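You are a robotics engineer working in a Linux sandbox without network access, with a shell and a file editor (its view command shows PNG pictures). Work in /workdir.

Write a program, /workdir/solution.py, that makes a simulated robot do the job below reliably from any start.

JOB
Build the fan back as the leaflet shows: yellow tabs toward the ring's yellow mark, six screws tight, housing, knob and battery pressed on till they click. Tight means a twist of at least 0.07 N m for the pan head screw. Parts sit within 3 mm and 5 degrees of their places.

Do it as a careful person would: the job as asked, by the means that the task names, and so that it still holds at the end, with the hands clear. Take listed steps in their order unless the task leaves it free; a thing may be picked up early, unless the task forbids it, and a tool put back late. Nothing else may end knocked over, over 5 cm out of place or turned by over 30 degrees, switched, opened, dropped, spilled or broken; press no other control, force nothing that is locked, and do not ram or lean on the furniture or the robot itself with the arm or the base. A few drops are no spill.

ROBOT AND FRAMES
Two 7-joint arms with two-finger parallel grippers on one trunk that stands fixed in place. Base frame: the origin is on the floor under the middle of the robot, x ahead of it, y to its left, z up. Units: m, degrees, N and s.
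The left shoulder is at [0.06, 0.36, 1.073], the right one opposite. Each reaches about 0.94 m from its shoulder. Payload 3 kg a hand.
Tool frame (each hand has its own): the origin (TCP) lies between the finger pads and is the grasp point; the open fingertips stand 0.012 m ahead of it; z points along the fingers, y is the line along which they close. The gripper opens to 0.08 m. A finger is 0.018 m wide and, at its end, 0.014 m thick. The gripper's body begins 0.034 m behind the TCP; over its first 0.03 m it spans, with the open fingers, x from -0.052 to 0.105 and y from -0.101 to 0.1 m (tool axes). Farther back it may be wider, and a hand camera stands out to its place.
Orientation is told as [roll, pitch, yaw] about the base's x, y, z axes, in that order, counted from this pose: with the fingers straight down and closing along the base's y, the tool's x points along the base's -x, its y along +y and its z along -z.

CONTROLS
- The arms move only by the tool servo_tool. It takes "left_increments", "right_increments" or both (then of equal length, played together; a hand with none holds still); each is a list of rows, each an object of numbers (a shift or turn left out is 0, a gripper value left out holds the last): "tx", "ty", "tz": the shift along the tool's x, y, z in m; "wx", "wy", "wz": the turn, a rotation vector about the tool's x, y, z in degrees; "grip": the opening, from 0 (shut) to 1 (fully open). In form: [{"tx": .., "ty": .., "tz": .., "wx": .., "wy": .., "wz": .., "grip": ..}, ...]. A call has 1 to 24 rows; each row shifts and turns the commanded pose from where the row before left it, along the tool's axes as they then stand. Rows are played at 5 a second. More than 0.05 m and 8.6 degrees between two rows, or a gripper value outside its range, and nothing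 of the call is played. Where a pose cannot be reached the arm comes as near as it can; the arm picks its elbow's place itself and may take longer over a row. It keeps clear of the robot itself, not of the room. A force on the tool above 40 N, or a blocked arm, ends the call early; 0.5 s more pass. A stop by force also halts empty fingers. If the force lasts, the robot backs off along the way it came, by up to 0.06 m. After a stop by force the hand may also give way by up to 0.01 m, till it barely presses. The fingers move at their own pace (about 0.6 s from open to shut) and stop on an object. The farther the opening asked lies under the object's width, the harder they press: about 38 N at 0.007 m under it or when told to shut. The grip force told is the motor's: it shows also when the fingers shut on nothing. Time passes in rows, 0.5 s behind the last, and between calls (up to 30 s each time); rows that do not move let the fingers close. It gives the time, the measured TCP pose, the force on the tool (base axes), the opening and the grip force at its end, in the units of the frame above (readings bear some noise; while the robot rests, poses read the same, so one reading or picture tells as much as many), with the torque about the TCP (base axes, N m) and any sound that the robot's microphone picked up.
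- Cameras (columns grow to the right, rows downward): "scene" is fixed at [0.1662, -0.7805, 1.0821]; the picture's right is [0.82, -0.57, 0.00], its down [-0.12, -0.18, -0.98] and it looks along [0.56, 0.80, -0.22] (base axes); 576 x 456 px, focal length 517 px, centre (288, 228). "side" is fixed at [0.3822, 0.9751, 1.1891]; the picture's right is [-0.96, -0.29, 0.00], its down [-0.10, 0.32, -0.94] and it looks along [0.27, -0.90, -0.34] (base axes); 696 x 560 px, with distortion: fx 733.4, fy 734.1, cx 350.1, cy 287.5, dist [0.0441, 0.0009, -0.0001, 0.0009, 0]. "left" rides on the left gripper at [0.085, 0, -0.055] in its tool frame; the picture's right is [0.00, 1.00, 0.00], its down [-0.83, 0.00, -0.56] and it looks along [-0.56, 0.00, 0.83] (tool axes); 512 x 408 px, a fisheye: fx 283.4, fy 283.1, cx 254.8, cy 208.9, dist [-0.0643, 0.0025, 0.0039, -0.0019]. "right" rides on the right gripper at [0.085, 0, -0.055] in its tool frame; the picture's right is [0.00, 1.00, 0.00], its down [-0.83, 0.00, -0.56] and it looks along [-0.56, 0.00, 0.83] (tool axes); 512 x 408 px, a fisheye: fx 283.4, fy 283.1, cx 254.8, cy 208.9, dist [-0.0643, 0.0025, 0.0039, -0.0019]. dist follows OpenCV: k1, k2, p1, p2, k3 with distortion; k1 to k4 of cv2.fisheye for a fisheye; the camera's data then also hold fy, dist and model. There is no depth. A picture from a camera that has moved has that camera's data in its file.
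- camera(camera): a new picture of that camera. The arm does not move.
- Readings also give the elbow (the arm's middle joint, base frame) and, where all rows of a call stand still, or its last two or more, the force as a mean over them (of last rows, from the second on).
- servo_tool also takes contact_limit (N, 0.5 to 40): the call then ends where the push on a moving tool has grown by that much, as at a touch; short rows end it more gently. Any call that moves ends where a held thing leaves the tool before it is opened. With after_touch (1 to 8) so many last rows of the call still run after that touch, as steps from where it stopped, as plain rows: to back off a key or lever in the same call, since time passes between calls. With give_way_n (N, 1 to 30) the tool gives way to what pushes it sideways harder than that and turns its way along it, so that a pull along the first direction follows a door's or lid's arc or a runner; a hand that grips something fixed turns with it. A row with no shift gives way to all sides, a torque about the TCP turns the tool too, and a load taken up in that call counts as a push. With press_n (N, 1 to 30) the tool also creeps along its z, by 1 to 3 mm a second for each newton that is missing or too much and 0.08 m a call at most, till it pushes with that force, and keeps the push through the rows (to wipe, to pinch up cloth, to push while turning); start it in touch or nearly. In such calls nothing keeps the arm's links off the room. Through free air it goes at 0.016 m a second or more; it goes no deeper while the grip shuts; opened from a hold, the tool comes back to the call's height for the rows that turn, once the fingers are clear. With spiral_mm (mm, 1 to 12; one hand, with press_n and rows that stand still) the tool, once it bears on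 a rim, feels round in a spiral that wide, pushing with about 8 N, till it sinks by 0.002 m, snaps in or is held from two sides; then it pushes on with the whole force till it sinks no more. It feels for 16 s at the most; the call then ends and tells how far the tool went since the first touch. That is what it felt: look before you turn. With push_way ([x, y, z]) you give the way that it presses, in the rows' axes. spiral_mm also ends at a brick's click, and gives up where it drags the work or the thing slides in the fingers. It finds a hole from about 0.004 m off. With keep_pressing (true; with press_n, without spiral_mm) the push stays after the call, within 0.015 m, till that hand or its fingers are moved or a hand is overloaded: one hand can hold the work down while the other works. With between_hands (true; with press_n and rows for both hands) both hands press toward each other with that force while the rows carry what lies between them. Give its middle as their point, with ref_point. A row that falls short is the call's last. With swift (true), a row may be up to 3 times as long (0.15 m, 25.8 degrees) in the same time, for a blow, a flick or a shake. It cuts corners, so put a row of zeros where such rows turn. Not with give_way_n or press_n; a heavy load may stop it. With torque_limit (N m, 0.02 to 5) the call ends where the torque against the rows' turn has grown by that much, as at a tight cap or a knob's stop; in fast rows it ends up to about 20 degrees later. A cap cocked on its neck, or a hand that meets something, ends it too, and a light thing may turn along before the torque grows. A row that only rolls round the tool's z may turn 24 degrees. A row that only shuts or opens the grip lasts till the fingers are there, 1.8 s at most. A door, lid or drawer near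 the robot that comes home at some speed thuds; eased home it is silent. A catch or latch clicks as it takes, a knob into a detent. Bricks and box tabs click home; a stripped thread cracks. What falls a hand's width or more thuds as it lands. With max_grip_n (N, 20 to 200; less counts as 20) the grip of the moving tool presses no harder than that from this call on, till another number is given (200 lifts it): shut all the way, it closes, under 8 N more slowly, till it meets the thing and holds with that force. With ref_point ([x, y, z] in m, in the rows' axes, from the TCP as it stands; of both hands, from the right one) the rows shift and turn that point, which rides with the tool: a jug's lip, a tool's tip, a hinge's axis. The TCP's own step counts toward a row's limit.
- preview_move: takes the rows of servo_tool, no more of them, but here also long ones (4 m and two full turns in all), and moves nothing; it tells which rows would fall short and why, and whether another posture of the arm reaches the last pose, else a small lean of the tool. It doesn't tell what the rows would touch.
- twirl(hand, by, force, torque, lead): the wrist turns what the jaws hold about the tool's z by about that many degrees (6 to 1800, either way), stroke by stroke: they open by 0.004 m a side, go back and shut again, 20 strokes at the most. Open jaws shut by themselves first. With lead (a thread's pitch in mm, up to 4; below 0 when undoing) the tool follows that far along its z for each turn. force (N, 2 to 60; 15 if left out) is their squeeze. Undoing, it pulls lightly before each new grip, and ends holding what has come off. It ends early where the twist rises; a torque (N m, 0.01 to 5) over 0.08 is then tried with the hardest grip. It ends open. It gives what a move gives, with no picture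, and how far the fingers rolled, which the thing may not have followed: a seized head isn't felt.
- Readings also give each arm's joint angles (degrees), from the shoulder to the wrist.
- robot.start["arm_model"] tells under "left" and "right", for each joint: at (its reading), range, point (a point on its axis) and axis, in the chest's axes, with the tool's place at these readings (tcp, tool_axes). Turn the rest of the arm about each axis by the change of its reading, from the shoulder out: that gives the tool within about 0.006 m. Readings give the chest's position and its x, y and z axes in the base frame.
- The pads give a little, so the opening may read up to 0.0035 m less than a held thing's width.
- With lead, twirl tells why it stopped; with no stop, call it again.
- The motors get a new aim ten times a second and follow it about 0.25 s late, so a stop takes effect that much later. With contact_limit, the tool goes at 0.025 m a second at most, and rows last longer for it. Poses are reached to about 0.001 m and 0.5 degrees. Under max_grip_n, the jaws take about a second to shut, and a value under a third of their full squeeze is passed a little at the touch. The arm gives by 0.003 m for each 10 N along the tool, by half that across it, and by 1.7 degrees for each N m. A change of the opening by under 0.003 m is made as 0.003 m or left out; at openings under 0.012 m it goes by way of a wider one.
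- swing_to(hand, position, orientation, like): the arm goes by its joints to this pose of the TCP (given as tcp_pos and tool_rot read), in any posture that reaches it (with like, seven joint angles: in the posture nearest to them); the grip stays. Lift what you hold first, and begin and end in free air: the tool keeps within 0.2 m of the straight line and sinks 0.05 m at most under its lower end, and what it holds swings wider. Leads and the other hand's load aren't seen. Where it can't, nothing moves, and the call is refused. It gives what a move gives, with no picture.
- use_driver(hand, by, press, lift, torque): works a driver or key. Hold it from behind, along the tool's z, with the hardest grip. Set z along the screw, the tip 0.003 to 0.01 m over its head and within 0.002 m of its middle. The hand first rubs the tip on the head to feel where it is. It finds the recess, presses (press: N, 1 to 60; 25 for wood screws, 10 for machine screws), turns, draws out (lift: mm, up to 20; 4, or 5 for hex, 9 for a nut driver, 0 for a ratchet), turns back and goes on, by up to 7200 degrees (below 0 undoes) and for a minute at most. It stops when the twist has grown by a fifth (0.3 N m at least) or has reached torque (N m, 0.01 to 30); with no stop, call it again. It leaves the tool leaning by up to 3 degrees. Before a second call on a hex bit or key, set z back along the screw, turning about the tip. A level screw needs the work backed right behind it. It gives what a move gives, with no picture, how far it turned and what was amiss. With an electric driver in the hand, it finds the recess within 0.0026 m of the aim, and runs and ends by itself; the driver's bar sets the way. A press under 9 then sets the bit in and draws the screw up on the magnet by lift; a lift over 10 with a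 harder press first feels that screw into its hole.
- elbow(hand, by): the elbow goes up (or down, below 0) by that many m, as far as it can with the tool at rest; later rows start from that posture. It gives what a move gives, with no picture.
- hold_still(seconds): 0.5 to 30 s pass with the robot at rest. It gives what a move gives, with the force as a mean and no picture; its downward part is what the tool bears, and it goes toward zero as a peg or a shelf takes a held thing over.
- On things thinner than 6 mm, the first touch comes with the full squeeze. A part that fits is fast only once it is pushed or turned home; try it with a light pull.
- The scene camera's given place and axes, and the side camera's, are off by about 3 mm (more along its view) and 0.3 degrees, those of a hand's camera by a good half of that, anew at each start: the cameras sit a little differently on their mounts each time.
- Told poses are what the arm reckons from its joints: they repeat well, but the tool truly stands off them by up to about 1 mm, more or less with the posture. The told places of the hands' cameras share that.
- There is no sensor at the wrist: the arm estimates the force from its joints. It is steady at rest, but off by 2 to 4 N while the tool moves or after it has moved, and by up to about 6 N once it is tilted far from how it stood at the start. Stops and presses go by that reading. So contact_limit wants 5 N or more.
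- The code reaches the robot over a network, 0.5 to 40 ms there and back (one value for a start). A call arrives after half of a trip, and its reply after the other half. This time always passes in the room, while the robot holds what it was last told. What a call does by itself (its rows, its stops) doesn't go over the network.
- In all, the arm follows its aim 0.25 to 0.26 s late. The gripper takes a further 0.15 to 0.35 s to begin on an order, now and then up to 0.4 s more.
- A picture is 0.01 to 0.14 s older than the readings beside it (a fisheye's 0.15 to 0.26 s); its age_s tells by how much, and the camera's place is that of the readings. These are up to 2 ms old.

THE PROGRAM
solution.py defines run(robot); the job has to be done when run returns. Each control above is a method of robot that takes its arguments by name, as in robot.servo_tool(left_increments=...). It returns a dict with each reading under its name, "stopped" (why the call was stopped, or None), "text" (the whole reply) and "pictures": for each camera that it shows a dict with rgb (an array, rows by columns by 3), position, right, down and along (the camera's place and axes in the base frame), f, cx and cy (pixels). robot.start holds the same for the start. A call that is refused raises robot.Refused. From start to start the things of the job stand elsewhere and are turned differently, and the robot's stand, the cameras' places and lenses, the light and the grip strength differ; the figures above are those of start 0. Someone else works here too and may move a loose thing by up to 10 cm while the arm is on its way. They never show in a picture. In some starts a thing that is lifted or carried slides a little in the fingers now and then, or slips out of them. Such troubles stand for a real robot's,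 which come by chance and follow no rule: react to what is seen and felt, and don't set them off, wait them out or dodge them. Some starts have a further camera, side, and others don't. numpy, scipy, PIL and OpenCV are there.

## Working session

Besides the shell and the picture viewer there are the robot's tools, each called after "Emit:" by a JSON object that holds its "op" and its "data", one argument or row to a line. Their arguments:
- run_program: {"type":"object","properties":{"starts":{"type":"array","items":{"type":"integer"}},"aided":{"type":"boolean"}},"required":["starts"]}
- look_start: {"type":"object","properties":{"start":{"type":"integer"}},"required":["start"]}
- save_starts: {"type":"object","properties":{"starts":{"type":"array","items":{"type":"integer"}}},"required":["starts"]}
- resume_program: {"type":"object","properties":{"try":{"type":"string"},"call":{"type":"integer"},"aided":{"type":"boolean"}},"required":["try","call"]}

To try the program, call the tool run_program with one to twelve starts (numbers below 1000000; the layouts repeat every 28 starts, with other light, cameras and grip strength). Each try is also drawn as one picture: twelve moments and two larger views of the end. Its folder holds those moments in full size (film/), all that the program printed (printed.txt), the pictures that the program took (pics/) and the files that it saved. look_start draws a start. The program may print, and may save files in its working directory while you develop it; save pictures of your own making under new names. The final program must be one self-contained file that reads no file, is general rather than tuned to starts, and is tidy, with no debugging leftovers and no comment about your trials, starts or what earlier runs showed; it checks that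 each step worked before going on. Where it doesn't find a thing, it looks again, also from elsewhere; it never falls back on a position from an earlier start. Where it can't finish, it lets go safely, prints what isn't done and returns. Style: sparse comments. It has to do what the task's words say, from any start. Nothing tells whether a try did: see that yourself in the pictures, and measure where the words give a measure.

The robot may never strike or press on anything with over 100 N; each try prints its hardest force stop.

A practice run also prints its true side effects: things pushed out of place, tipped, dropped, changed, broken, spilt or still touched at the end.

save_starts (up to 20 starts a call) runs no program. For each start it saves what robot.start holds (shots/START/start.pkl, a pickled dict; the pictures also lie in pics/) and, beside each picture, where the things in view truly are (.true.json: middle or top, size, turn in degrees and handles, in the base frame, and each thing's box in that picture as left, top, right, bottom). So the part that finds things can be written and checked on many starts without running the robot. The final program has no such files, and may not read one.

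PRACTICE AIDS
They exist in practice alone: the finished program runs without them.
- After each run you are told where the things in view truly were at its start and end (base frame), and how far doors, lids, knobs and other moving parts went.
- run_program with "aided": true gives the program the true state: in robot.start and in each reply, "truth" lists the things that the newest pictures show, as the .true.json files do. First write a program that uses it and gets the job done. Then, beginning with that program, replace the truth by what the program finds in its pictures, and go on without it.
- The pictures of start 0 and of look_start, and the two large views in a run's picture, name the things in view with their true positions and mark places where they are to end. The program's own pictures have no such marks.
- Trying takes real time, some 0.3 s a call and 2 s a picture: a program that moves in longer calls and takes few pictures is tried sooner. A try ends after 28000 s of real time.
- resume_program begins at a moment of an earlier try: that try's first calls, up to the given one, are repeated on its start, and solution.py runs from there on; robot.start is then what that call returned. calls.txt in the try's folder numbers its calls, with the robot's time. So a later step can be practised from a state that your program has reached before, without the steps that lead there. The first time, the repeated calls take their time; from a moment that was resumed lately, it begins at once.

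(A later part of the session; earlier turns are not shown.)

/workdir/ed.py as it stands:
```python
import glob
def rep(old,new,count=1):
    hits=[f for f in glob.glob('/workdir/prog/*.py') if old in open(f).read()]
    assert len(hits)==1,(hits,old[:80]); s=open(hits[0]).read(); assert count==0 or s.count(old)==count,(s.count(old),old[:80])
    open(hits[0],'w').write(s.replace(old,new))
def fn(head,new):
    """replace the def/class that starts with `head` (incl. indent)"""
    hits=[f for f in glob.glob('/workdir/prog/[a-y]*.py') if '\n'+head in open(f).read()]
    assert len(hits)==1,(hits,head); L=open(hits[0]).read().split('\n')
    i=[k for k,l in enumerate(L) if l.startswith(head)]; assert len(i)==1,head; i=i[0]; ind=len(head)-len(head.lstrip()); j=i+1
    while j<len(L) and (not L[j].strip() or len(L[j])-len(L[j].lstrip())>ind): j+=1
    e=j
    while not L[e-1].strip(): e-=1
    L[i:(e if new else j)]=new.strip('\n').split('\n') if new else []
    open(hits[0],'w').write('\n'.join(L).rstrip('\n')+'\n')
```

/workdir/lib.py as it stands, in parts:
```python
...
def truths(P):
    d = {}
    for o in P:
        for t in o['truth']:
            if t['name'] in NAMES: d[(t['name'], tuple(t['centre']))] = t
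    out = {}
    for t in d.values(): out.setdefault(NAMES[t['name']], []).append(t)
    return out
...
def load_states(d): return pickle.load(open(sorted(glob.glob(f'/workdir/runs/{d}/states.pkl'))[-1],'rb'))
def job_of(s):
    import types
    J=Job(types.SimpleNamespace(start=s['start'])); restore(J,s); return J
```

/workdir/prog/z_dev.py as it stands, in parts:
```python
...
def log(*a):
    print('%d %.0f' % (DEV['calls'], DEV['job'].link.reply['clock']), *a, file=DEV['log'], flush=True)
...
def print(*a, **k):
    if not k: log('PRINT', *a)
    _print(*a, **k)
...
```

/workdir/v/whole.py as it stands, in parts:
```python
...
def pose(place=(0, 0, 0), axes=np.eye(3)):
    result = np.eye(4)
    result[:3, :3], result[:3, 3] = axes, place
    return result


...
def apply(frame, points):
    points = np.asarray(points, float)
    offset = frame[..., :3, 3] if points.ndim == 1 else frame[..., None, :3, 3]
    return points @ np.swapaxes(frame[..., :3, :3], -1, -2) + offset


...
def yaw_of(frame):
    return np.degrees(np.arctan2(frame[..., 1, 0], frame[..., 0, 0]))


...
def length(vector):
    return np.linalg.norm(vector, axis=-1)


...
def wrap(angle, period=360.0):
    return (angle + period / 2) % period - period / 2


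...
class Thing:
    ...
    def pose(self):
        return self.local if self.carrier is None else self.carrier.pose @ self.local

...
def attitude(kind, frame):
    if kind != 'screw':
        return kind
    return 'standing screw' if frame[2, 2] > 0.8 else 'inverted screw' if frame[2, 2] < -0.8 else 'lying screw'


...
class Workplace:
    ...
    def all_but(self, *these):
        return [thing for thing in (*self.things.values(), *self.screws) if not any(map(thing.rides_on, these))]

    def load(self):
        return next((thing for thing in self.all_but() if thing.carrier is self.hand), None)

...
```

Emit:
{"op": "run_program", "data": {
  "starts": [0,1,3,4,5,6,7,8,9,10,11,12],
  "aided": true
}}

```text
start 0: the program ran to its end; ended at 63 s after 47 calls; force stops 0; side effects: none; picture: runs/023_start0/film.png
truly, at the start (base frame, m): domed wire guard middle [0.808, 0.411, 0.787], turned -180.0 degrees; short carry handle middle [0.865, -0.112, 0.773], turned -21.0 degrees; pan head screw middle [0.567, 0.01, 0.754], turned 154.0 degrees; pan head screw middle [0.632, -0.154, 0.754], turned 29.0 degrees; pan head screw middle [0.638, -0.191, 0.754], turned 96.0 degrees; pan head screw middle [0.788, -0.244, 0.753], turned 118.0 degrees; pan head screw middle [0.737, -0.242, 0.754], turned -119.0 degrees; pan head screw middle [0.696, -0.225, 0.754], turned 43.0 degrees; control housing middle [0.779, -0.341, 0.766], turned -62.0 degrees; ribbed speed knob middle [0.639, -0.291, 0.758], turned 11.0 degrees; small battery middle [0.666, -0.363, 0.772], turned 30.0 degrees; rim ring middle [0.755, 0.1, 0.778], turned -90.0 degrees; electric cross screwdriver middle [0.879, -0.233, 0.909], turned -90.0 degrees
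truly, at the end (base frame, m): domed wire guard middle [0.808, 0.411, 0.787], turned -180.0 degrees; short carry handle middle [0.865, -0.112, 0.773], turned -21.0 degrees; pan head screw middle [0.567, 0.01, 0.754], turned 154.0 degrees; pan head screw middle [0.632, -0.154, 0.754], turned 29.0 degrees; pan head screw middle [0.638, -0.191, 0.754], turned 96.0 degrees; pan head screw middle [0.788, -0.244, 0.753], turned 118.0 degrees; pan head screw middle [0.737, -0.242, 0.754], turned -119.0 degrees; pan head screw middle [0.696, -0.225, 0.754], turned 43.0 degrees; control housing middle [0.779, -0.341, 0.766], turned -62.0 degrees; ribbed speed knob middle [0.639, -0.291, 0.758], turned 11.0 degrees; small battery middle [0.666, -0.363, 0.772], turned 30.0 degrees; electric cross screwdriver middle [0.879, -0.233, 0.909], turned -90.0 degrees; way bar (green end pushed in: it drives in; red: o middle [0.874, -0.233, 0.858], slid to 0.005 (shut -0.005, open 0.005); cross screwdriver middle [0.88, -0.316, 0.851], turned -90.0 degrees; electric cross screwdriver shaft middle [0.88, -0.233, 0.805], turned to -0.0 degrees (shut 0.0, open 360.0); leaflet middle [1.059, 0.048, 0.883], turned -90.0 degrees
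truly, parts that move: way bar (green end pushed in: it drives in; red: o slides from -5 (shut) to 5 (open) mm: 5 at the start, 5 to 5 on the way, 5 at the end; electric cross screwdriver shaft turns from 0 (shut) to 360 (open) degrees: -0 at the start, -0 to -0 on the way, -0 at the end

start 1: the program ran to its end; ended at 60 s after 47 calls; force stops 0; side effects: none; picture: runs/023_start1/film.png
truly, at the start (base frame, m): domed wire guard middle [0.781, 0.404, 0.787], turned 130.0 degrees; short carry handle middle [0.896, -0.17, 0.773], turned -131.0 degrees; pan head screw middle [0.559, 0.002, 0.754], turned 110.0 degrees; pan head screw middle [0.638, -0.126, 0.753], turned 176.0 degrees; pan head screw middle [0.578, -0.135, 0.754], turned -165.0 degrees; pan head screw middle [0.621, -0.404, 0.754], turned 77.0 degrees; pan head screw middle [0.788, -0.18, 0.754], turned -41.0 degrees; pan head screw middle [0.585, -0.227, 0.753], turned 1.0 degrees; control housing middle [0.788, -0.343, 0.766], turned 57.0 degrees; ribbed speed knob middle [0.797, -0.216, 0.758], turned 2.0 degrees; small battery middle [0.619, -0.311, 0.772], turned 118.0 degrees; electric cross screwdriver middle [0.879, -0.283, 0.909], turned -90.0 degrees; way bar (green end pushed in: it drives in; red: o middle [0.874, -0.283, 0.858], slid to 0.005 (shut -0.005, open 0.005); cross screwdriver middle [0.88, -0.366, 0.851], turned -90.0 degrees; electric cross screwdriver shaft middle [0.88, -0.283, 0.805], turned to -0.0 degrees (shut 0.0, open 360.0); rim ring middle [0.755, 0.05, 0.778], turned -90.0 degrees
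truly, at the end (base frame, m): domed wire guard middle [0.781, 0.404, 0.787], turned 130.0 degrees; short carry handle middle [0.896, -0.17, 0.773], turned -131.0 degrees; pan head screw middle [0.559, 0.002, 0.754], turned 110.0 degrees; pan head screw middle [0.638, -0.126, 0.753], turned 176.0 degrees; pan head screw middle [0.578, -0.135, 0.754], turned -165.0 degrees; pan head screw middle [0.621, -0.404, 0.754], turned 77.0 degrees; pan head screw middle [0.788, -0.18, 0.754], turned -41.0 degrees; pan head screw middle [0.585, -0.227, 0.753], turned 1.0 degrees; control housing middle [0.788, -0.343, 0.766], turned 57.0 degrees; ribbed speed knob middle [0.797, -0.216, 0.758], turned 2.0 degrees; small battery middle [0.619, -0.311, 0.772], turned 118.0 degrees; electric cross screwdriver middle [0.879, -0.283, 0.909], turned -90.0 degrees; way bar (green end pushed in: it drives in; red: o middle [0.874, -0.283, 0.858], slid to 0.005 (shut -0.005, open 0.005); cross screwdriver middle [0.88, -0.366, 0.851], turned -90.0 degrees; electric cross screwdriver shaft middle [0.88, -0.283, 0.805], turned to -0.0 degrees (shut 0.0, open 360.0); leaflet middle [1.087, -0.009, 0.883], turned -88.0 degrees
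truly, parts that move: way bar (green end pushed in: it drives in; red: o slides from -5 (shut) to 5 (open) mm: 5 at the start, 5 to 5 on the way, 5 at the end; electric cross screwdriver shaft turns from 0 (shut) to 360 (open) degrees: -0 at the start, -0 to -0 on the way, -0 at the end

start 3: the program ran to its end; ended at 61 s after 48 calls; force stops 0; side effects: none; picture: runs/023_start3/film.png
truly, at the start (base frame, m): domed wire guard middle [0.728, 0.336, 0.787], turned 124.0 degrees; short carry handle middle [0.914, -0.194, 0.773], turned -102.0 degrees; pan head screw middle [0.568, -0.013, 0.754], turned -5.0 degrees; pan head screw middle [0.618, -0.322, 0.754], turned -131.0 degrees; pan head screw middle [0.62, -0.4, 0.754], turned -151.0 degrees; pan head screw middle [0.77, -0.46, 0.753], turned 110.0 degrees; pan head screw middle [0.709, -0.332, 0.754], turned 62.0 degrees; pan head screw middle [0.557, -0.242, 0.754], turned 12.0 degrees; control housing middle [0.775, -0.345, 0.766], turned -80.0 degrees; ribbed speed knob middle [0.628, -0.181, 0.758], turned -46.0 degrees; small battery middle [0.633, -0.25, 0.772], turned -87.0 degrees; rim ring middle [0.755, 0.0, 0.778], turned -90.0 degrees; electric cross screwdriver middle [0.879, -0.333, 0.909], turned -90.0 degrees; way bar (green end pushed in: it drives in; red: o middle [0.874, -0.333, 0.858], slid to 0.005 (shut -0.005, open 0.005)
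truly, at the end (base frame, m): domed wire guard middle [0.728, 0.336, 0.787], turned 124.0 degrees; short carry handle middle [0.914, -0.194, 0.773], turned -102.0 degrees; pan head screw middle [0.568, -0.013, 0.754], turned -5.0 degrees; pan head screw middle [0.618, -0.322, 0.754], turned -131.0 degrees; pan head screw middle [0.62, -0.4, 0.754], turned -151.0 degrees; pan head screw middle [0.77, -0.46, 0.753], turned 110.0 degrees; pan head screw middle [0.709, -0.332, 0.754], turned 62.0 degrees; pan head screw middle [0.557, -0.242, 0.754], turned 12.0 degrees; control housing middle [0.775, -0.345, 0.766], turned -80.0 degrees; ribbed speed knob middle [0.628, -0.181, 0.758], turned -46.0 degrees; small battery middle [0.633, -0.25, 0.772], turned -87.0 degrees; electric cross screwdriver middle [0.879, -0.333, 0.909], turned -90.0 degrees; way bar (green end pushed in: it drives in; red: o middle [0.874, -0.333, 0.858], slid to 0.005 (shut -0.005, open 0.005); cross screwdriver middle [0.88, -0.416, 0.851], turned -90.0 degrees; electric cross screwdriver shaft middle [0.88, -0.333, 0.805], turned to -0.0 degrees (shut 0.0, open 360.0); rim ring middle [0.755, 0.0, 0.778], turned -90.0 degrees
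truly, parts that move: way bar (green end pushed in: it drives in; red: o slides from -5 (shut) to 5 (open) mm: 5 at the start, 5 to 5 on the way, 5 at the end; electric cross screwdriver shaft turns from 0 (shut) to 360 (open) degrees: -0 at the start, -0 to -0 on the way, -0 at the end

start 4: the program ran to its end; ended at 59 s after 48 calls; force stops 0; side effects: none; picture: runs/023_start4/film.png
truly, at the start (base frame, m): domed wire guard middle [0.804, 0.403, 0.787], turned -17.0 degrees; short carry handle middle [0.899, -0.116, 0.773], turned 41.0 degrees; pan head screw middle [0.642, -0.149, 0.753], turned -179.0 degrees; pan head screw middle [0.692, -0.151, 0.754], turned -155.0 degrees; pan head screw middle [0.789, -0.385, 0.753], turned 131.0 degrees; pan head screw middle [0.71, -0.292, 0.753], turned 81.0 degrees; pan head screw middle [0.656, -0.068, 0.753], turned 173.0 degrees; pan head screw middle [0.829, -0.411, 0.754], turned -89.0 degrees; control housing middle [0.812, -0.284, 0.766], turned -85.0 degrees; ribbed speed knob middle [0.635, -0.288, 0.758], turned -5.0 degrees; small battery middle [0.699, -0.224, 0.772], turned -21.0 degrees; rim ring middle [0.805, 0.1, 0.778], turned -90.0 degrees; electric cross screwdriver middle [0.929, -0.233, 0.909], turned -90.0 degrees; cross screwdriver middle [0.93, -0.316, 0.851], turned -90.0 degrees; way bar (green end pushed in: it drives in; red: o middle [0.924, -0.233, 0.858], slid to 0.005 (shut -0.005, open 0.005)
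truly, at the end (base frame, m): domed wire guard middle [0.804, 0.403, 0.787], turned -17.0 degrees; short carry handle middle [0.899, -0.116, 0.773], turned 41.0 degrees; pan head screw middle [0.642, -0.149, 0.753], turned -179.0 degrees; pan head screw middle [0.692, -0.151, 0.754], turned -155.0 degrees; pan head screw middle [0.789, -0.385, 0.753], turned 131.0 degrees; pan head screw middle [0.71, -0.292, 0.753], turned 81.0 degrees; pan head screw middle [0.656, -0.068, 0.753], turned 173.0 degrees; pan head screw middle [0.829, -0.411, 0.754], turned -89.0 degrees; control housing middle [0.812, -0.284, 0.766], turned -85.0 degrees; ribbed speed knob middle [0.635, -0.288, 0.758], turned -5.0 degrees; small battery middle [0.699, -0.224, 0.772], turned -21.0 degrees; electric cross screwdriver middle [0.929, -0.233, 0.909], turned -90.0 degrees; way bar (green end pushed in: it drives in; red: o middle [0.924, -0.233, 0.858], slid to 0.005 (shut -0.005, open 0.005); cross screwdriver middle [0.93, -0.316, 0.851], turned -90.0 degrees; electric cross screwdriver shaft middle [0.93, -0.233, 0.805], turned to -0.0 degrees (shut 0.0, open 360.0); rim ring middle [0.805, 0.1, 0.778], turned -90.0 degrees
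truly, parts that move: way bar (green end pushed in: it drives in; red: o slides from -5 (shut) to 5 (open) mm: 5 at the start, 5 to 5 on the way, 5 at the end; electric cross screwdriver shaft turns from 0 (shut) to 360 (open) degrees: -0 at the start, -0 to -0 on the way, -0 at the end

start 5: the program ran to its end; ended at 60 s after 47 calls; force stops 0; side effects: none; picture: runs/023_start5/film.png
truly, at the start (base frame, m): domed wire guard middle [0.585, 0.438, 0.787], turned -5.0 degrees; short carry handle middle [0.777, -0.109, 0.773], turned 94.0 degrees; pan head screw middle [0.648, -0.078, 0.754], turned 155.0 degrees; pan head screw middle [0.476, -0.127, 0.754], turned 88.0 degrees; pan head screw middle [0.803, -0.031, 0.754], turned 179.0 degrees; pan head screw middle [0.484, -0.225, 0.753], turned -101.0 degrees; pan head screw middle [0.637, -0.116, 0.754], turned 42.0 degrees; pan head screw middle [0.404, -0.137, 0.754], turned -2.0 degrees; control housing middle [0.622, -0.256, 0.766], turned -53.0 degrees; ribbed speed knob middle [0.48, -0.08, 0.758], turned -40.0 degrees; small battery middle [0.467, -0.322, 0.772], turned 112.0 degrees; rim ring middle [0.605, 0.1, 0.778], turned -90.0 degrees; electric cross screwdriver middle [0.729, -0.233, 0.909], turned -90.0 degrees; way bar (green end pushed in: it drives in; red: o middle [0.724, -0.233, 0.858], slid to 0.005 (shut -0.005, open 0.005); cross screwdriver middle [0.73, -0.316, 0.851], turned -90.0 degrees; leaflet middle [0.94, 0.224, 0.883], turned -84.0 degrees
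truly, at the end (base frame, m): domed wire guard middle [0.585, 0.438, 0.787], turned -5.0 degrees; short carry handle middle [0.777, -0.109, 0.773], turned 94.0 degrees; pan head screw middle [0.648, -0.078, 0.754], turned 155.0 degrees; pan head screw middle [0.476, -0.127, 0.754], turned 88.0 degrees; pan head screw middle [0.803, -0.031, 0.754], turned 179.0 degrees; pan head screw middle [0.484, -0.225, 0.753], turned -101.0 degrees; pan head screw middle [0.637, -0.116, 0.754], turned 42.0 degrees; pan head screw middle [0.404, -0.137, 0.754], turned -2.0 degrees; control housing middle [0.622, -0.256, 0.766], turned -53.0 degrees; ribbed speed knob middle [0.48, -0.08, 0.758], turned -40.0 degrees; small battery middle [0.467, -0.322, 0.772], turned 112.0 degrees; electric cross screwdriver middle [0.729, -0.233, 0.909], turned -90.0 degrees; way bar (green end pushed in: it drives in; red: o middle [0.724, -0.233, 0.858], slid to 0.005 (shut -0.005, open 0.005); cross screwdriver middle [0.73, -0.316, 0.851], turned -90.0 degrees; electric cross screwdriver shaft middle [0.73, -0.233, 0.805], turned to -0.0 degrees (shut 0.0, open 360.0); rim ring middle [0.605, 0.1, 0.778], turned -90.0 degrees
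truly, parts that move: way bar (green end pushed in: it drives in; red: o slides from -5 (shut) to 5 (open) mm: 5 at the start, 5 to 5 on the way, 5 at the end; electric cross screwdriver shaft turns from 0 (shut) to 360 (open) degrees: -0 at the start, -0 to -0 on the way, -0 at the end

start 6: the program ran to its end; ended at 62 s after 48 calls; force stops 0; side effects: none; picture: runs/023_start6/film.png
truly, at the start (base frame, m): domed wire guard middle [0.712, 0.454, 0.787], turned 65.0 degrees; short carry handle middle [0.788, -0.102, 0.773], turned -100.0 degrees; pan head screw middle [0.708, -0.372, 0.754], turned 128.0 degrees; pan head screw middle [0.577, -0.132, 0.754], turned -41.0 degrees; pan head screw middle [0.586, -0.247, 0.754], turned -123.0 degrees; pan head screw middle [0.757, -0.158, 0.754], turned 57.0 degrees; pan head screw middle [0.526, -0.021, 0.754], turned -65.0 degrees; pan head screw middle [0.66, -0.267, 0.754], turned -55.0 degrees; control housing middle [0.73, -0.268, 0.766], turned -90.0 degrees; ribbed speed knob middle [0.783, -0.248, 0.758], turned 83.0 degrees; small battery middle [0.589, -0.333, 0.772], turned -110.0 degrees; rim ring middle [0.705, 0.1, 0.778], turned -90.0 degrees; electric cross screwdriver middle [0.829, -0.233, 0.909], turned -90.0 degrees; cross screwdriver middle [0.83, -0.316, 0.851], turned -90.0 degrees; way bar (green end pushed in: it drives in; red: o middle [0.824, -0.233, 0.858], slid to 0.005 (shut -0.005, open 0.005); electric cross screwdriver shaft middle [0.83, -0.233, 0.805], turned to -0.0 degrees (shut 0.0, open 360.0)
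truly, at the end (base frame, m): domed wire guard middle [0.712, 0.454, 0.787], turned 65.0 degrees; short carry handle middle [0.788, -0.102, 0.773], turned -100.0 degrees; pan head screw middle [0.708, -0.372, 0.754], turned 128.0 degrees; pan head screw middle [0.577, -0.132, 0.754], turned -41.0 degrees; pan head screw middle [0.586, -0.247, 0.754], turned -123.0 degrees; pan head screw middle [0.757, -0.158, 0.754], turned 57.0 degrees; pan head screw middle [0.526, -0.021, 0.754], turned -65.0 degrees; pan head screw middle [0.66, -0.267, 0.754], turned -55.0 degrees; control housing middle [0.73, -0.268, 0.766], turned -90.0 degrees; ribbed speed knob middle [0.783, -0.248, 0.758], turned 83.0 degrees; small battery middle [0.589, -0.333, 0.772], turned -110.0 degrees; electric cross screwdriver middle [0.829, -0.233, 0.909], turned -90.0 degrees; way bar (green end pushed in: it drives in; red: o middle [0.824, -0.233, 0.858], slid to 0.005 (shut -0.005, open 0.005); cross screwdriver middle [0.83, -0.316, 0.851], turned -90.0 degrees; electric cross screwdriver shaft middle [0.83, -0.233, 0.805], turned to -0.0 degrees (shut 0.0, open 360.0); rim ring middle [0.705, 0.1, 0.778], turned -90.0 degrees
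truly, parts that move: way bar (green end pushed in: it drives in; red: o slides from -5 (shut) to 5 (open) mm: 5 at the start, 5 to 5 on the way, 5 at the end; electric cross screwdriver shaft turns from 0 (shut) to 360 (open) degrees: -0 at the start, -0 to -0 on the way, -0 at the end

start 7: the program ran to its end; ended at 61 s after 48 calls; force stops 0; side effects: none; picture: runs/023_start7/film.png
truly, at the start (base frame, m): domed wire guard middle [0.781, 0.436, 0.787], turned 113.0 degrees; short carry handle middle [0.905, -0.11, 0.773], turned -105.0 degrees; pan head screw middle [0.606, -0.133, 0.754], turned -161.0 degrees; pan head screw middle [0.657, -0.244, 0.754], turned 77.0 degrees; pan head screw middle [0.651, -0.192, 0.754], turned -147.0 degrees; pan head screw middle [0.697, -0.13, 0.754], turned -110.0 degrees; pan head screw middle [0.614, 0.032, 0.753], turned -158.0 degrees; pan head screw middle [0.828, -0.314, 0.754], turned -95.0 degrees; control housing middle [0.737, -0.242, 0.766], turned 178.0 degrees; ribbed speed knob middle [0.642, -0.092, 0.758], turned 35.0 degrees; small battery middle [0.734, -0.343, 0.772], turned -119.0 degrees; electric cross screwdriver middle [0.929, -0.233, 0.909], turned -90.0 degrees; rim ring middle [0.805, 0.1, 0.778], turned -90.0 degrees; way bar (green end pushed in: it drives in; red: o middle [0.924, -0.233, 0.858], slid to 0.005 (shut -0.005, open 0.005); cross screwdriver middle [0.93, -0.316, 0.851], turned -90.0 degrees; electric cross screwdriver shaft middle [0.93, -0.233, 0.805], turned to -0.0 degrees (shut 0.0, open 360.0)
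truly, at the end (base frame, m): domed wire guard middle [0.781, 0.436, 0.787], turned 113.0 degrees; short carry handle middle [0.905, -0.11, 0.773], turned -105.0 degrees; pan head screw middle [0.606, -0.133, 0.754], turned -161.0 degrees; pan head screw middle [0.657, -0.244, 0.754], turned 77.0 degrees; pan head screw middle [0.651, -0.192, 0.754], turned -147.0 degrees; pan head screw middle [0.697, -0.13, 0.754], turned -110.0 degrees; pan head screw middle [0.614, 0.032, 0.753], turned -158.0 degrees; pan head screw middle [0.828, -0.314, 0.754], turned -95.0 degrees; control housing middle [0.737, -0.242, 0.766], turned 178.0 degrees; ribbed speed knob middle [0.642, -0.092, 0.758], turned 35.0 degrees; small battery middle [0.734, -0.343, 0.772], turned -119.0 degrees; electric cross screwdriver middle [0.929, -0.233, 0.909], turned -90.0 degrees; way bar (green end pushed in: it drives in; red: o middle [0.924, -0.233, 0.858], slid to 0.005 (shut -0.005, open 0.005); cross screwdriver middle [0.93, -0.316, 0.851], turned -90.0 degrees; electric cross screwdriver shaft middle [0.93, -0.233, 0.805], turned to -0.0 degrees (shut 0.0, open 360.0); rim ring middle [0.805, 0.1, 0.778], turned -90.0 degrees
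truly, parts that move: way bar (green end pushed in: it drives in; red: o slides from -5 (shut) to 5 (open) mm: 5 at the start, 5 to 5 on the way, 5 at the end; electric cross screwdriver shaft turns from 0 (shut) to 360 (open) degrees: -0 at the start, -0 to -0 on the way, -0 at the end

start 8: the program ran to its end; ended at 62 s after 48 calls; force stops 0; side effects: none; picture: runs/023_start8/film.png
truly, at the start (base frame, m): domed wire guard middle [0.468, 0.426, 0.787], turned 30.0 degrees; short carry handle middle [0.537, -0.15, 0.773], turned -95.0 degrees; pan head screw middle [0.335, -0.185, 0.754], turned 144.0 degrees; pan head screw middle [0.33, -0.309, 0.754], turned 111.0 degrees; pan head screw middle [0.355, -0.242, 0.754], turned -63.0 degrees; pan head screw middle [0.305, -0.347, 0.754], turned -70.0 degrees; pan head screw middle [0.639, -0.206, 0.754], turned -153.0 degrees; pan head screw middle [0.305, -0.418, 0.754], turned 75.0 degrees; control housing middle [0.474, -0.326, 0.766], turned -83.0 degrees; ribbed speed knob middle [0.273, -0.146, 0.758], turned 27.0 degrees; small battery middle [0.389, -0.326, 0.772], turned -90.0 degrees; electric cross screwdriver middle [0.579, -0.283, 0.909], turned -90.0 degrees; cross screwdriver middle [0.58, -0.366, 0.851], turned -90.0 degrees; way bar (green end pushed in: it drives in; red: o middle [0.574, -0.283, 0.858], slid to 0.005 (shut -0.005, open 0.005); electric cross screwdriver shaft middle [0.58, -0.283, 0.805], turned to -0.0 degrees (shut 0.0, open 360.0); rim ring middle [0.455, 0.05, 0.778], turned -90.0 degrees
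truly, at the end (base frame, m): domed wire guard middle [0.468, 0.426, 0.787], turned 30.0 degrees; short carry handle middle [0.537, -0.15, 0.773], turned -95.0 degrees; pan head screw middle [0.335, -0.185, 0.754], turned 144.0 degrees; pan head screw middle [0.33, -0.309, 0.754], turned 111.0 degrees; pan head screw middle [0.355, -0.242, 0.754], turned -63.0 degrees; pan head screw middle [0.305, -0.347, 0.754], turned -70.0 degrees; pan head screw middle [0.639, -0.206, 0.754], turned -153.0 degrees; pan head screw middle [0.305, -0.418, 0.754], turned 75.0 degrees; control housing middle [0.474, -0.326, 0.766], turned -83.0 degrees; ribbed speed knob middle [0.273, -0.146, 0.758], turned 27.0 degrees; small battery middle [0.389, -0.326, 0.772], turned -90.0 degrees; electric cross screwdriver middle [0.579, -0.283, 0.909], turned -90.0 degrees; way bar (green end pushed in: it drives in; red: o middle [0.574, -0.283, 0.858], slid to 0.005 (shut -0.005, open 0.005); cross screwdriver middle [0.58, -0.366, 0.851], turned -90.0 degrees; electric cross screwdriver shaft middle [0.58, -0.283, 0.805], turned to -0.0 degrees (shut 0.0, open 360.0); leaflet middle [0.792, -0.014, 0.883], turned -95.0 degrees
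truly, parts that move: way bar (green end pushed in: it drives in; red: o slides from -5 (shut) to 5 (open) mm: 5 at the start, 5 to 5 on the way, 5 at the end; electric cross screwdriver shaft turns from 0 (shut) to 360 (open) degrees: -0 at the start, -0 to -0 on the way, -0 at the end

start 9: the program ran to its end; ended at 62 s after 47 calls; force stops 0; side effects: none; picture: runs/023_start9/film.png
truly, at the start (base frame, m): domed wire guard middle [0.701, 0.322, 0.787], turned -114.0 degrees; short carry handle middle [0.901, -0.204, 0.773], turned -93.0 degrees; pan head screw middle [0.874, -0.155, 0.754], turned -16.0 degrees; pan head screw middle [0.804, -0.231, 0.754], turned 95.0 degrees; pan head screw middle [0.598, -0.163, 0.753], turned -111.0 degrees; pan head screw middle [0.888, -0.107, 0.754], turned -173.0 degrees; pan head screw middle [0.565, -0.201, 0.754], turned 66.0 degrees; control housing middle [0.693, -0.424, 0.766], turned 99.0 degrees; ribbed speed knob middle [0.549, -0.274, 0.758], turned 90.0 degrees; small battery middle [0.583, -0.434, 0.772], turned -109.0 degrees; rim ring middle [0.705, 0.0, 0.778], turned -90.0 degrees; electric cross screwdriver middle [0.829, -0.333, 0.909], turned -90.0 degrees; way bar (green end pushed in: it drives in; red: o middle [0.824, -0.333, 0.858], slid to 0.005 (shut -0.005, open 0.005); cross screwdriver middle [0.83, -0.416, 0.851], turned -90.0 degrees; electric cross screwdriver shaft middle [0.83, -0.333, 0.805], turned to -0.0 degrees (shut 0.0, open 360.0)
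truly, at the end (base frame, m): domed wire guard middle [0.701, 0.322, 0.787], turned -114.0 degrees; short carry handle middle [0.901, -0.204, 0.773], turned -93.0 degrees; pan head screw middle [0.874, -0.155, 0.754], turned -16.0 degrees; pan head screw middle [0.804, -0.231, 0.754], turned 95.0 degrees; pan head screw middle [0.598, -0.163, 0.753], turned -111.0 degrees; pan head screw middle [0.888, -0.107, 0.754], turned -173.0 degrees; pan head screw middle [0.806, -0.194, 0.754], turned -143.0 degrees; pan head screw middle [0.565, -0.201, 0.754], turned 66.0 degrees; control housing middle [0.693, -0.424, 0.766], turned 99.0 degrees; ribbed speed knob middle [0.549, -0.274, 0.758], turned 90.0 degrees; small battery middle [0.583, -0.434, 0.772], turned -109.0 degrees; electric cross screwdriver middle [0.829, -0.333, 0.909], turned -90.0 degrees; way bar (green end pushed in: it drives in; red: o middle [0.824, -0.333, 0.858], slid to 0.005 (shut -0.005, open 0.005); cross screwdriver middle [0.83, -0.416, 0.851], turned -90.0 degrees; electric cross screwdriver shaft middle [0.83, -0.333, 0.805], turned to -0.0 degrees (shut 0.0, open 360.0); rim ring middle [0.705, 0.0, 0.778], turned -90.0 degrees
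truly, parts that move: way bar (green end pushed in: it drives in; red: o slides from -5 (shut) to 5 (open) mm: 5 at the start, 5 to 5 on the way, 5 at the end; electric cross screwdriver shaft turns from 0 (shut) to 360 (open) degrees: -0 at the start, -0 to -0 on the way, -0 at the end

start 10: the program ran to its end; ended at 60 s after 47 calls; force stops 0; side effects: none; picture: runs/023_start10/film.png
truly, at the start (base frame, m): domed wire guard middle [0.838, 0.415, 0.787], turned -93.0 degrees; short carry handle middle [0.868, -0.133, 0.773], turned 149.0 degrees; pan head screw middle [0.629, -0.147, 0.754], turned -7.0 degrees; pan head screw middle [0.644, -0.097, 0.754], turned 90.0 degrees; pan head screw middle [0.645, -0.216, 0.753], turned -158.0 degrees; pan head screw middle [0.835, -0.232, 0.754], turned -154.0 degrees; pan head screw middle [0.692, -0.21, 0.754], turned -131.0 degrees; pan head screw middle [0.713, -0.271, 0.754], turned -170.0 degrees; control housing middle [0.796, -0.36, 0.766], turned 167.0 degrees; ribbed speed knob middle [0.756, -0.267, 0.758], turned -104.0 degrees; small battery middle [0.696, -0.144, 0.772], turned -94.0 degrees; rim ring middle [0.805, 0.1, 0.778], turned -90.0 degrees
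truly, at the end (base frame, m): domed wire guard middle [0.838, 0.415, 0.787], turned -93.0 degrees; short carry handle middle [0.868, -0.133, 0.773], turned 149.0 degrees; pan head screw middle [0.629, -0.147, 0.754], turned -7.0 degrees; pan head screw middle [0.644, -0.097, 0.754], turned 90.0 degrees; pan head screw middle [0.645, -0.216, 0.753], turned -158.0 degrees; pan head screw middle [0.835, -0.232, 0.754], turned -154.0 degrees; pan head screw middle [0.692, -0.21, 0.754], turned -131.0 degrees; pan head screw middle [0.713, -0.271, 0.754], turned -170.0 degrees; control housing middle [0.796, -0.36, 0.766], turned 167.0 degrees; ribbed speed knob middle [0.756, -0.267, 0.758], turned -104.0 degrees; small battery middle [0.696, -0.144, 0.772], turned -94.0 degrees; electric cross screwdriver middle [0.929, -0.233, 0.909], turned -90.0 degrees; way bar (green end pushed in: it drives in; red: o middle [0.924, -0.233, 0.858], slid to 0.005 (shut -0.005, open 0.005); cross screwdriver middle [0.93, -0.316, 0.851], turned -90.0 degrees; electric cross screwdriver shaft middle [0.93, -0.233, 0.805], turned to -0.0 degrees (shut 0.0, open 360.0); rim ring middle [0.805, 0.1, 0.778], turned -90.0 degrees
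truly, parts that move: way bar (green end pushed in: it drives in; red: o slides from -5 (shut) to 5 (open) mm: 5 at the start, 5 to 5 on the way, 5 at the end; electric cross screwdriver shaft turns from 0 (shut) to 360 (open) degrees: -0 at the start, -0 to -0 on the way, -0 at the end

start 11: the program ran to its end; ended at 62 s after 48 calls; force stops 0; side effects: none; picture: runs/023_start11/film.png
truly, at the start (base frame, m): domed wire guard middle [0.689, 0.539, 0.787], turned -43.0 degrees; short carry handle middle [0.765, -0.076, 0.773], turned -93.0 degrees; pan head screw middle [0.465, -0.039, 0.754], turned 10.0 degrees; pan head screw middle [0.558, -0.13, 0.754], turned -160.0 degrees; pan head screw middle [0.55, -0.092, 0.754], turned 9.0 degrees; pan head screw middle [0.662, -0.16, 0.754], turned 174.0 degrees; pan head screw middle [0.607, -0.191, 0.754], turned 80.0 degrees; control housing middle [0.692, -0.251, 0.766], turned -98.0 degrees; ribbed speed knob middle [0.69, -0.354, 0.758], turned -128.0 degrees; small battery middle [0.514, -0.209, 0.772], turned -24.0 degrees; rim ring middle [0.655, 0.15, 0.778], turned -90.0 degrees; electric cross screwdriver middle [0.779, -0.183, 0.909], turned -90.0 degrees; cross screwdriver middle [0.78, -0.266, 0.851], turned -90.0 degrees; way bar (green end pushed in: it drives in; red: o middle [0.774, -0.183, 0.858], slid to 0.005 (shut -0.005, open 0.005); electric cross screwdriver shaft middle [0.78, -0.183, 0.805], turned to -0.0 degrees (shut 0.0, open 360.0)
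truly, at the end (base frame, m): domed wire guard middle [0.689, 0.539, 0.787], turned -43.0 degrees; short carry handle middle [0.765, -0.076, 0.773], turned -93.0 degrees; pan head screw middle [0.756, -0.022, 0.753], turned -42.0 degrees; pan head screw middle [0.465, -0.039, 0.754], turned 10.0 degrees; pan head screw middle [0.558, -0.13, 0.754], turned -160.0 degrees; pan head screw middle [0.55, -0.092, 0.754], turned 9.0 degrees; pan head screw middle [0.662, -0.16, 0.754], turned 174.0 degrees; pan head screw middle [0.607, -0.191, 0.754], turned 80.0 degrees; control housing middle [0.692, -0.251, 0.766], turned -98.0 degrees; ribbed speed knob middle [0.69, -0.354, 0.758], turned -128.0 degrees; small battery middle [0.514, -0.209, 0.772], turned -24.0 degrees; electric cross screwdriver middle [0.779, -0.183, 0.909], turned -90.0 degrees; way bar (green end pushed in: it drives in; red: o middle [0.774, -0.183, 0.858], slid to 0.005 (shut -0.005, open 0.005); cross screwdriver middle [0.78, -0.266, 0.851], turned -90.0 degrees; electric cross screwdriver shaft middle [0.78, -0.183, 0.805], turned to -0.0 degrees (shut 0.0, open 360.0); rim ring middle [0.655, 0.15, 0.778], turned -90.0 degrees
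truly, parts that move: way bar (green end pushed in: it drives in; red: o slides from -5 (shut) to 5 (open) mm: 5 at the start, 5 to 5 on the way, 5 at the end; electric cross screwdriver shaft turns from 0 (shut) to 360 (open) degrees: -0 at the start, -0 to -0 on the way, -0 at the end

start 12: the program ran to its end; ended at 58 s after 47 calls; force stops 0; side effects: none; picture: runs/023_start12/film.png
truly, at the start (base frame, m): domed wire guard middle [0.794, 0.41, 0.787], turned 3.0 degrees; short carry handle middle [0.633, -0.417, 0.773], turned 139.0 degrees; pan head screw middle [0.565, -0.161, 0.754], turned 175.0 degrees; pan head screw middle [0.896, -0.177, 0.754], turned 57.0 degrees; pan head screw middle [0.615, -0.155, 0.754], turned -38.0 degrees; pan head screw middle [0.742, -0.315, 0.754], turned 123.0 degrees; control housing middle [0.775, -0.435, 0.766], turned 98.0 degrees; ribbed speed knob middle [0.66, -0.159, 0.758], turned 125.0 degrees; small battery middle [0.617, -0.27, 0.772], turned -115.0 degrees; rim ring middle [0.755, 0.05, 0.778], turned -90.0 degrees; electric cross screwdriver middle [0.879, -0.283, 0.909], turned -90.0 degrees; way bar (green end pushed in: it drives in; red: o middle [0.874, -0.283, 0.858], slid to 0.005 (shut -0.005, open 0.005)
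truly, at the end (base frame, m): domed wire guard middle [0.794, 0.41, 0.787], turned 3.0 degrees; short carry handle middle [0.633, -0.417, 0.773], turned 139.0 degrees; pan head screw middle [0.565, -0.161, 0.754], turned 175.0 degrees; pan head screw middle [0.781, -0.294, 0.754], turned -55.0 degrees; pan head screw middle [0.896, -0.177, 0.754], turned 57.0 degrees; pan head screw middle [0.615, -0.155, 0.754], turned -38.0 degrees; pan head screw middle [0.798, -0.33, 0.754], turned -75.0 degrees; pan head screw middle [0.742, -0.315, 0.754], turned 123.0 degrees; control housing middle [0.775, -0.435, 0.766], turned 98.0 degrees; ribbed speed knob middle [0.66, -0.159, 0.758], turned 125.0 degrees; small battery middle [0.617, -0.27, 0.772], turned -115.0 degrees; electric cross screwdriver middle [0.879, -0.283, 0.909], turned -90.0 degrees; way bar (green end pushed in: it drives in; red: o middle [0.874, -0.283, 0.858], slid to 0.005 (shut -0.005, open 0.005); cross screwdriver middle [0.88, -0.366, 0.851], turned -90.0 degrees; electric cross screwdriver shaft middle [0.88, -0.283, 0.805], turned to -0.0 degrees (shut 0.0, open 360.0); rim ring middle [0.755, 0.05, 0.778], turned -90.0 degrees
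truly, parts that move: way bar (green end pushed in: it drives in; red: o slides from -5 (shut) to 5 (open) mm: 5 at the start, 5 to 5 on the way, 5 at the end; electric cross screwdriver shaft turns from 0 (shut) to 360 (open) degrees: -0 at the start, -0 to -0 on the way, -0 at the end
```

```bash
cd /workdir
cat > w.py <<'E'
from lib import *
def run_of(n): return sorted(glob.glob(f'/workdir/runs/02[2-5]_start{n}'))[-1].split('/')[-1]
def world(n):
    S=load_states(run_of(n)); return job_of([s for s in S['states'] if s['step'][0]=='stand_screw_ahead'][0])
if __name__=='__main__':
  for n in [int(a) for a in sys.argv[1:]] or range(28):
    try: d=run_of(n)
    except IndexError: continue
    J=world(n); T=truths(pickle.load(open(f'/workdir/runs/{d}/views.pkl','rb'))[:15]); out=[]
    for t in J.all_but():
        if t.kind in T and t.kind!='driver':
            c=apply(t.pose,(0,0,.009)); u=min(T[t.kind],key=lambda u:length(u['centre'][:2]-c[:2])); e=length(u['centre'][:2]-c[:2])*1000
            y=0 if t.kind in('screw','knob') else wrap(u['yaw']-yaw_of(t.pose),180 if t.kind=='battery' else 360)
            if e>3 or abs(y)>2 or t.kind=='screw' and (u['tilt']>150)!=(t.pose[2,2]<-.8): out.append('%s %.0fmm %.0f'%(attitude(t.kind,t.pose),e,y))
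    print(n,out,[s[0] for l in open(f'/workdir/runs/{d}/log.txt') if ' screws ' in l for s in eval(l.split('screws')[1])][4:])
E
python w.py
```

```text
0 [] [0.94, 0.94, 0.88, 0.76, 0.59]
1 [] [0.93, 0.91, 0.89, 0.83, 0.68]
2 ['lying screw 3mm 0', 'lying screw 3mm 0'] []
3 ['battery 3mm -0', 'lying screw 3mm 0', 'lying screw 4mm 0', 'lying screw 5mm 0', 'lying screw 4mm 0'] [0.93, 0.93, 0.87, 0.81, 0.69]
4 [] [0.91, 0.9, 0.88, 0.86, 0.61]
5 [] [0.92, 0.91, 0.88, 0.79]
6 [] [0.93, 0.92, 0.89, 0.84, 0.76]
7 ['lying screw 3mm 0'] [0.92, 0.92, 0.87, 0.83, 0.78]
8 [] [0.92, 0.91, 0.88, 0.85, 0.76]
9 ['lying screw 712mm 0'] [0.88, 0.86, 0.86, 0.83, 0.71]
10 ['lying screw 3mm 0'] [0.92, 0.92, 0.88, 0.62]
11 [] [0.94, 0.9, 0.88, 0.84, 0.7]
12 ['battery 3mm -0', 'handle 3mm 0', 'lying screw 4mm 0', 'lying screw 4mm 0'] [0.93, 0.93, 0.88, 0.81, 0.79]
14 [] []
```

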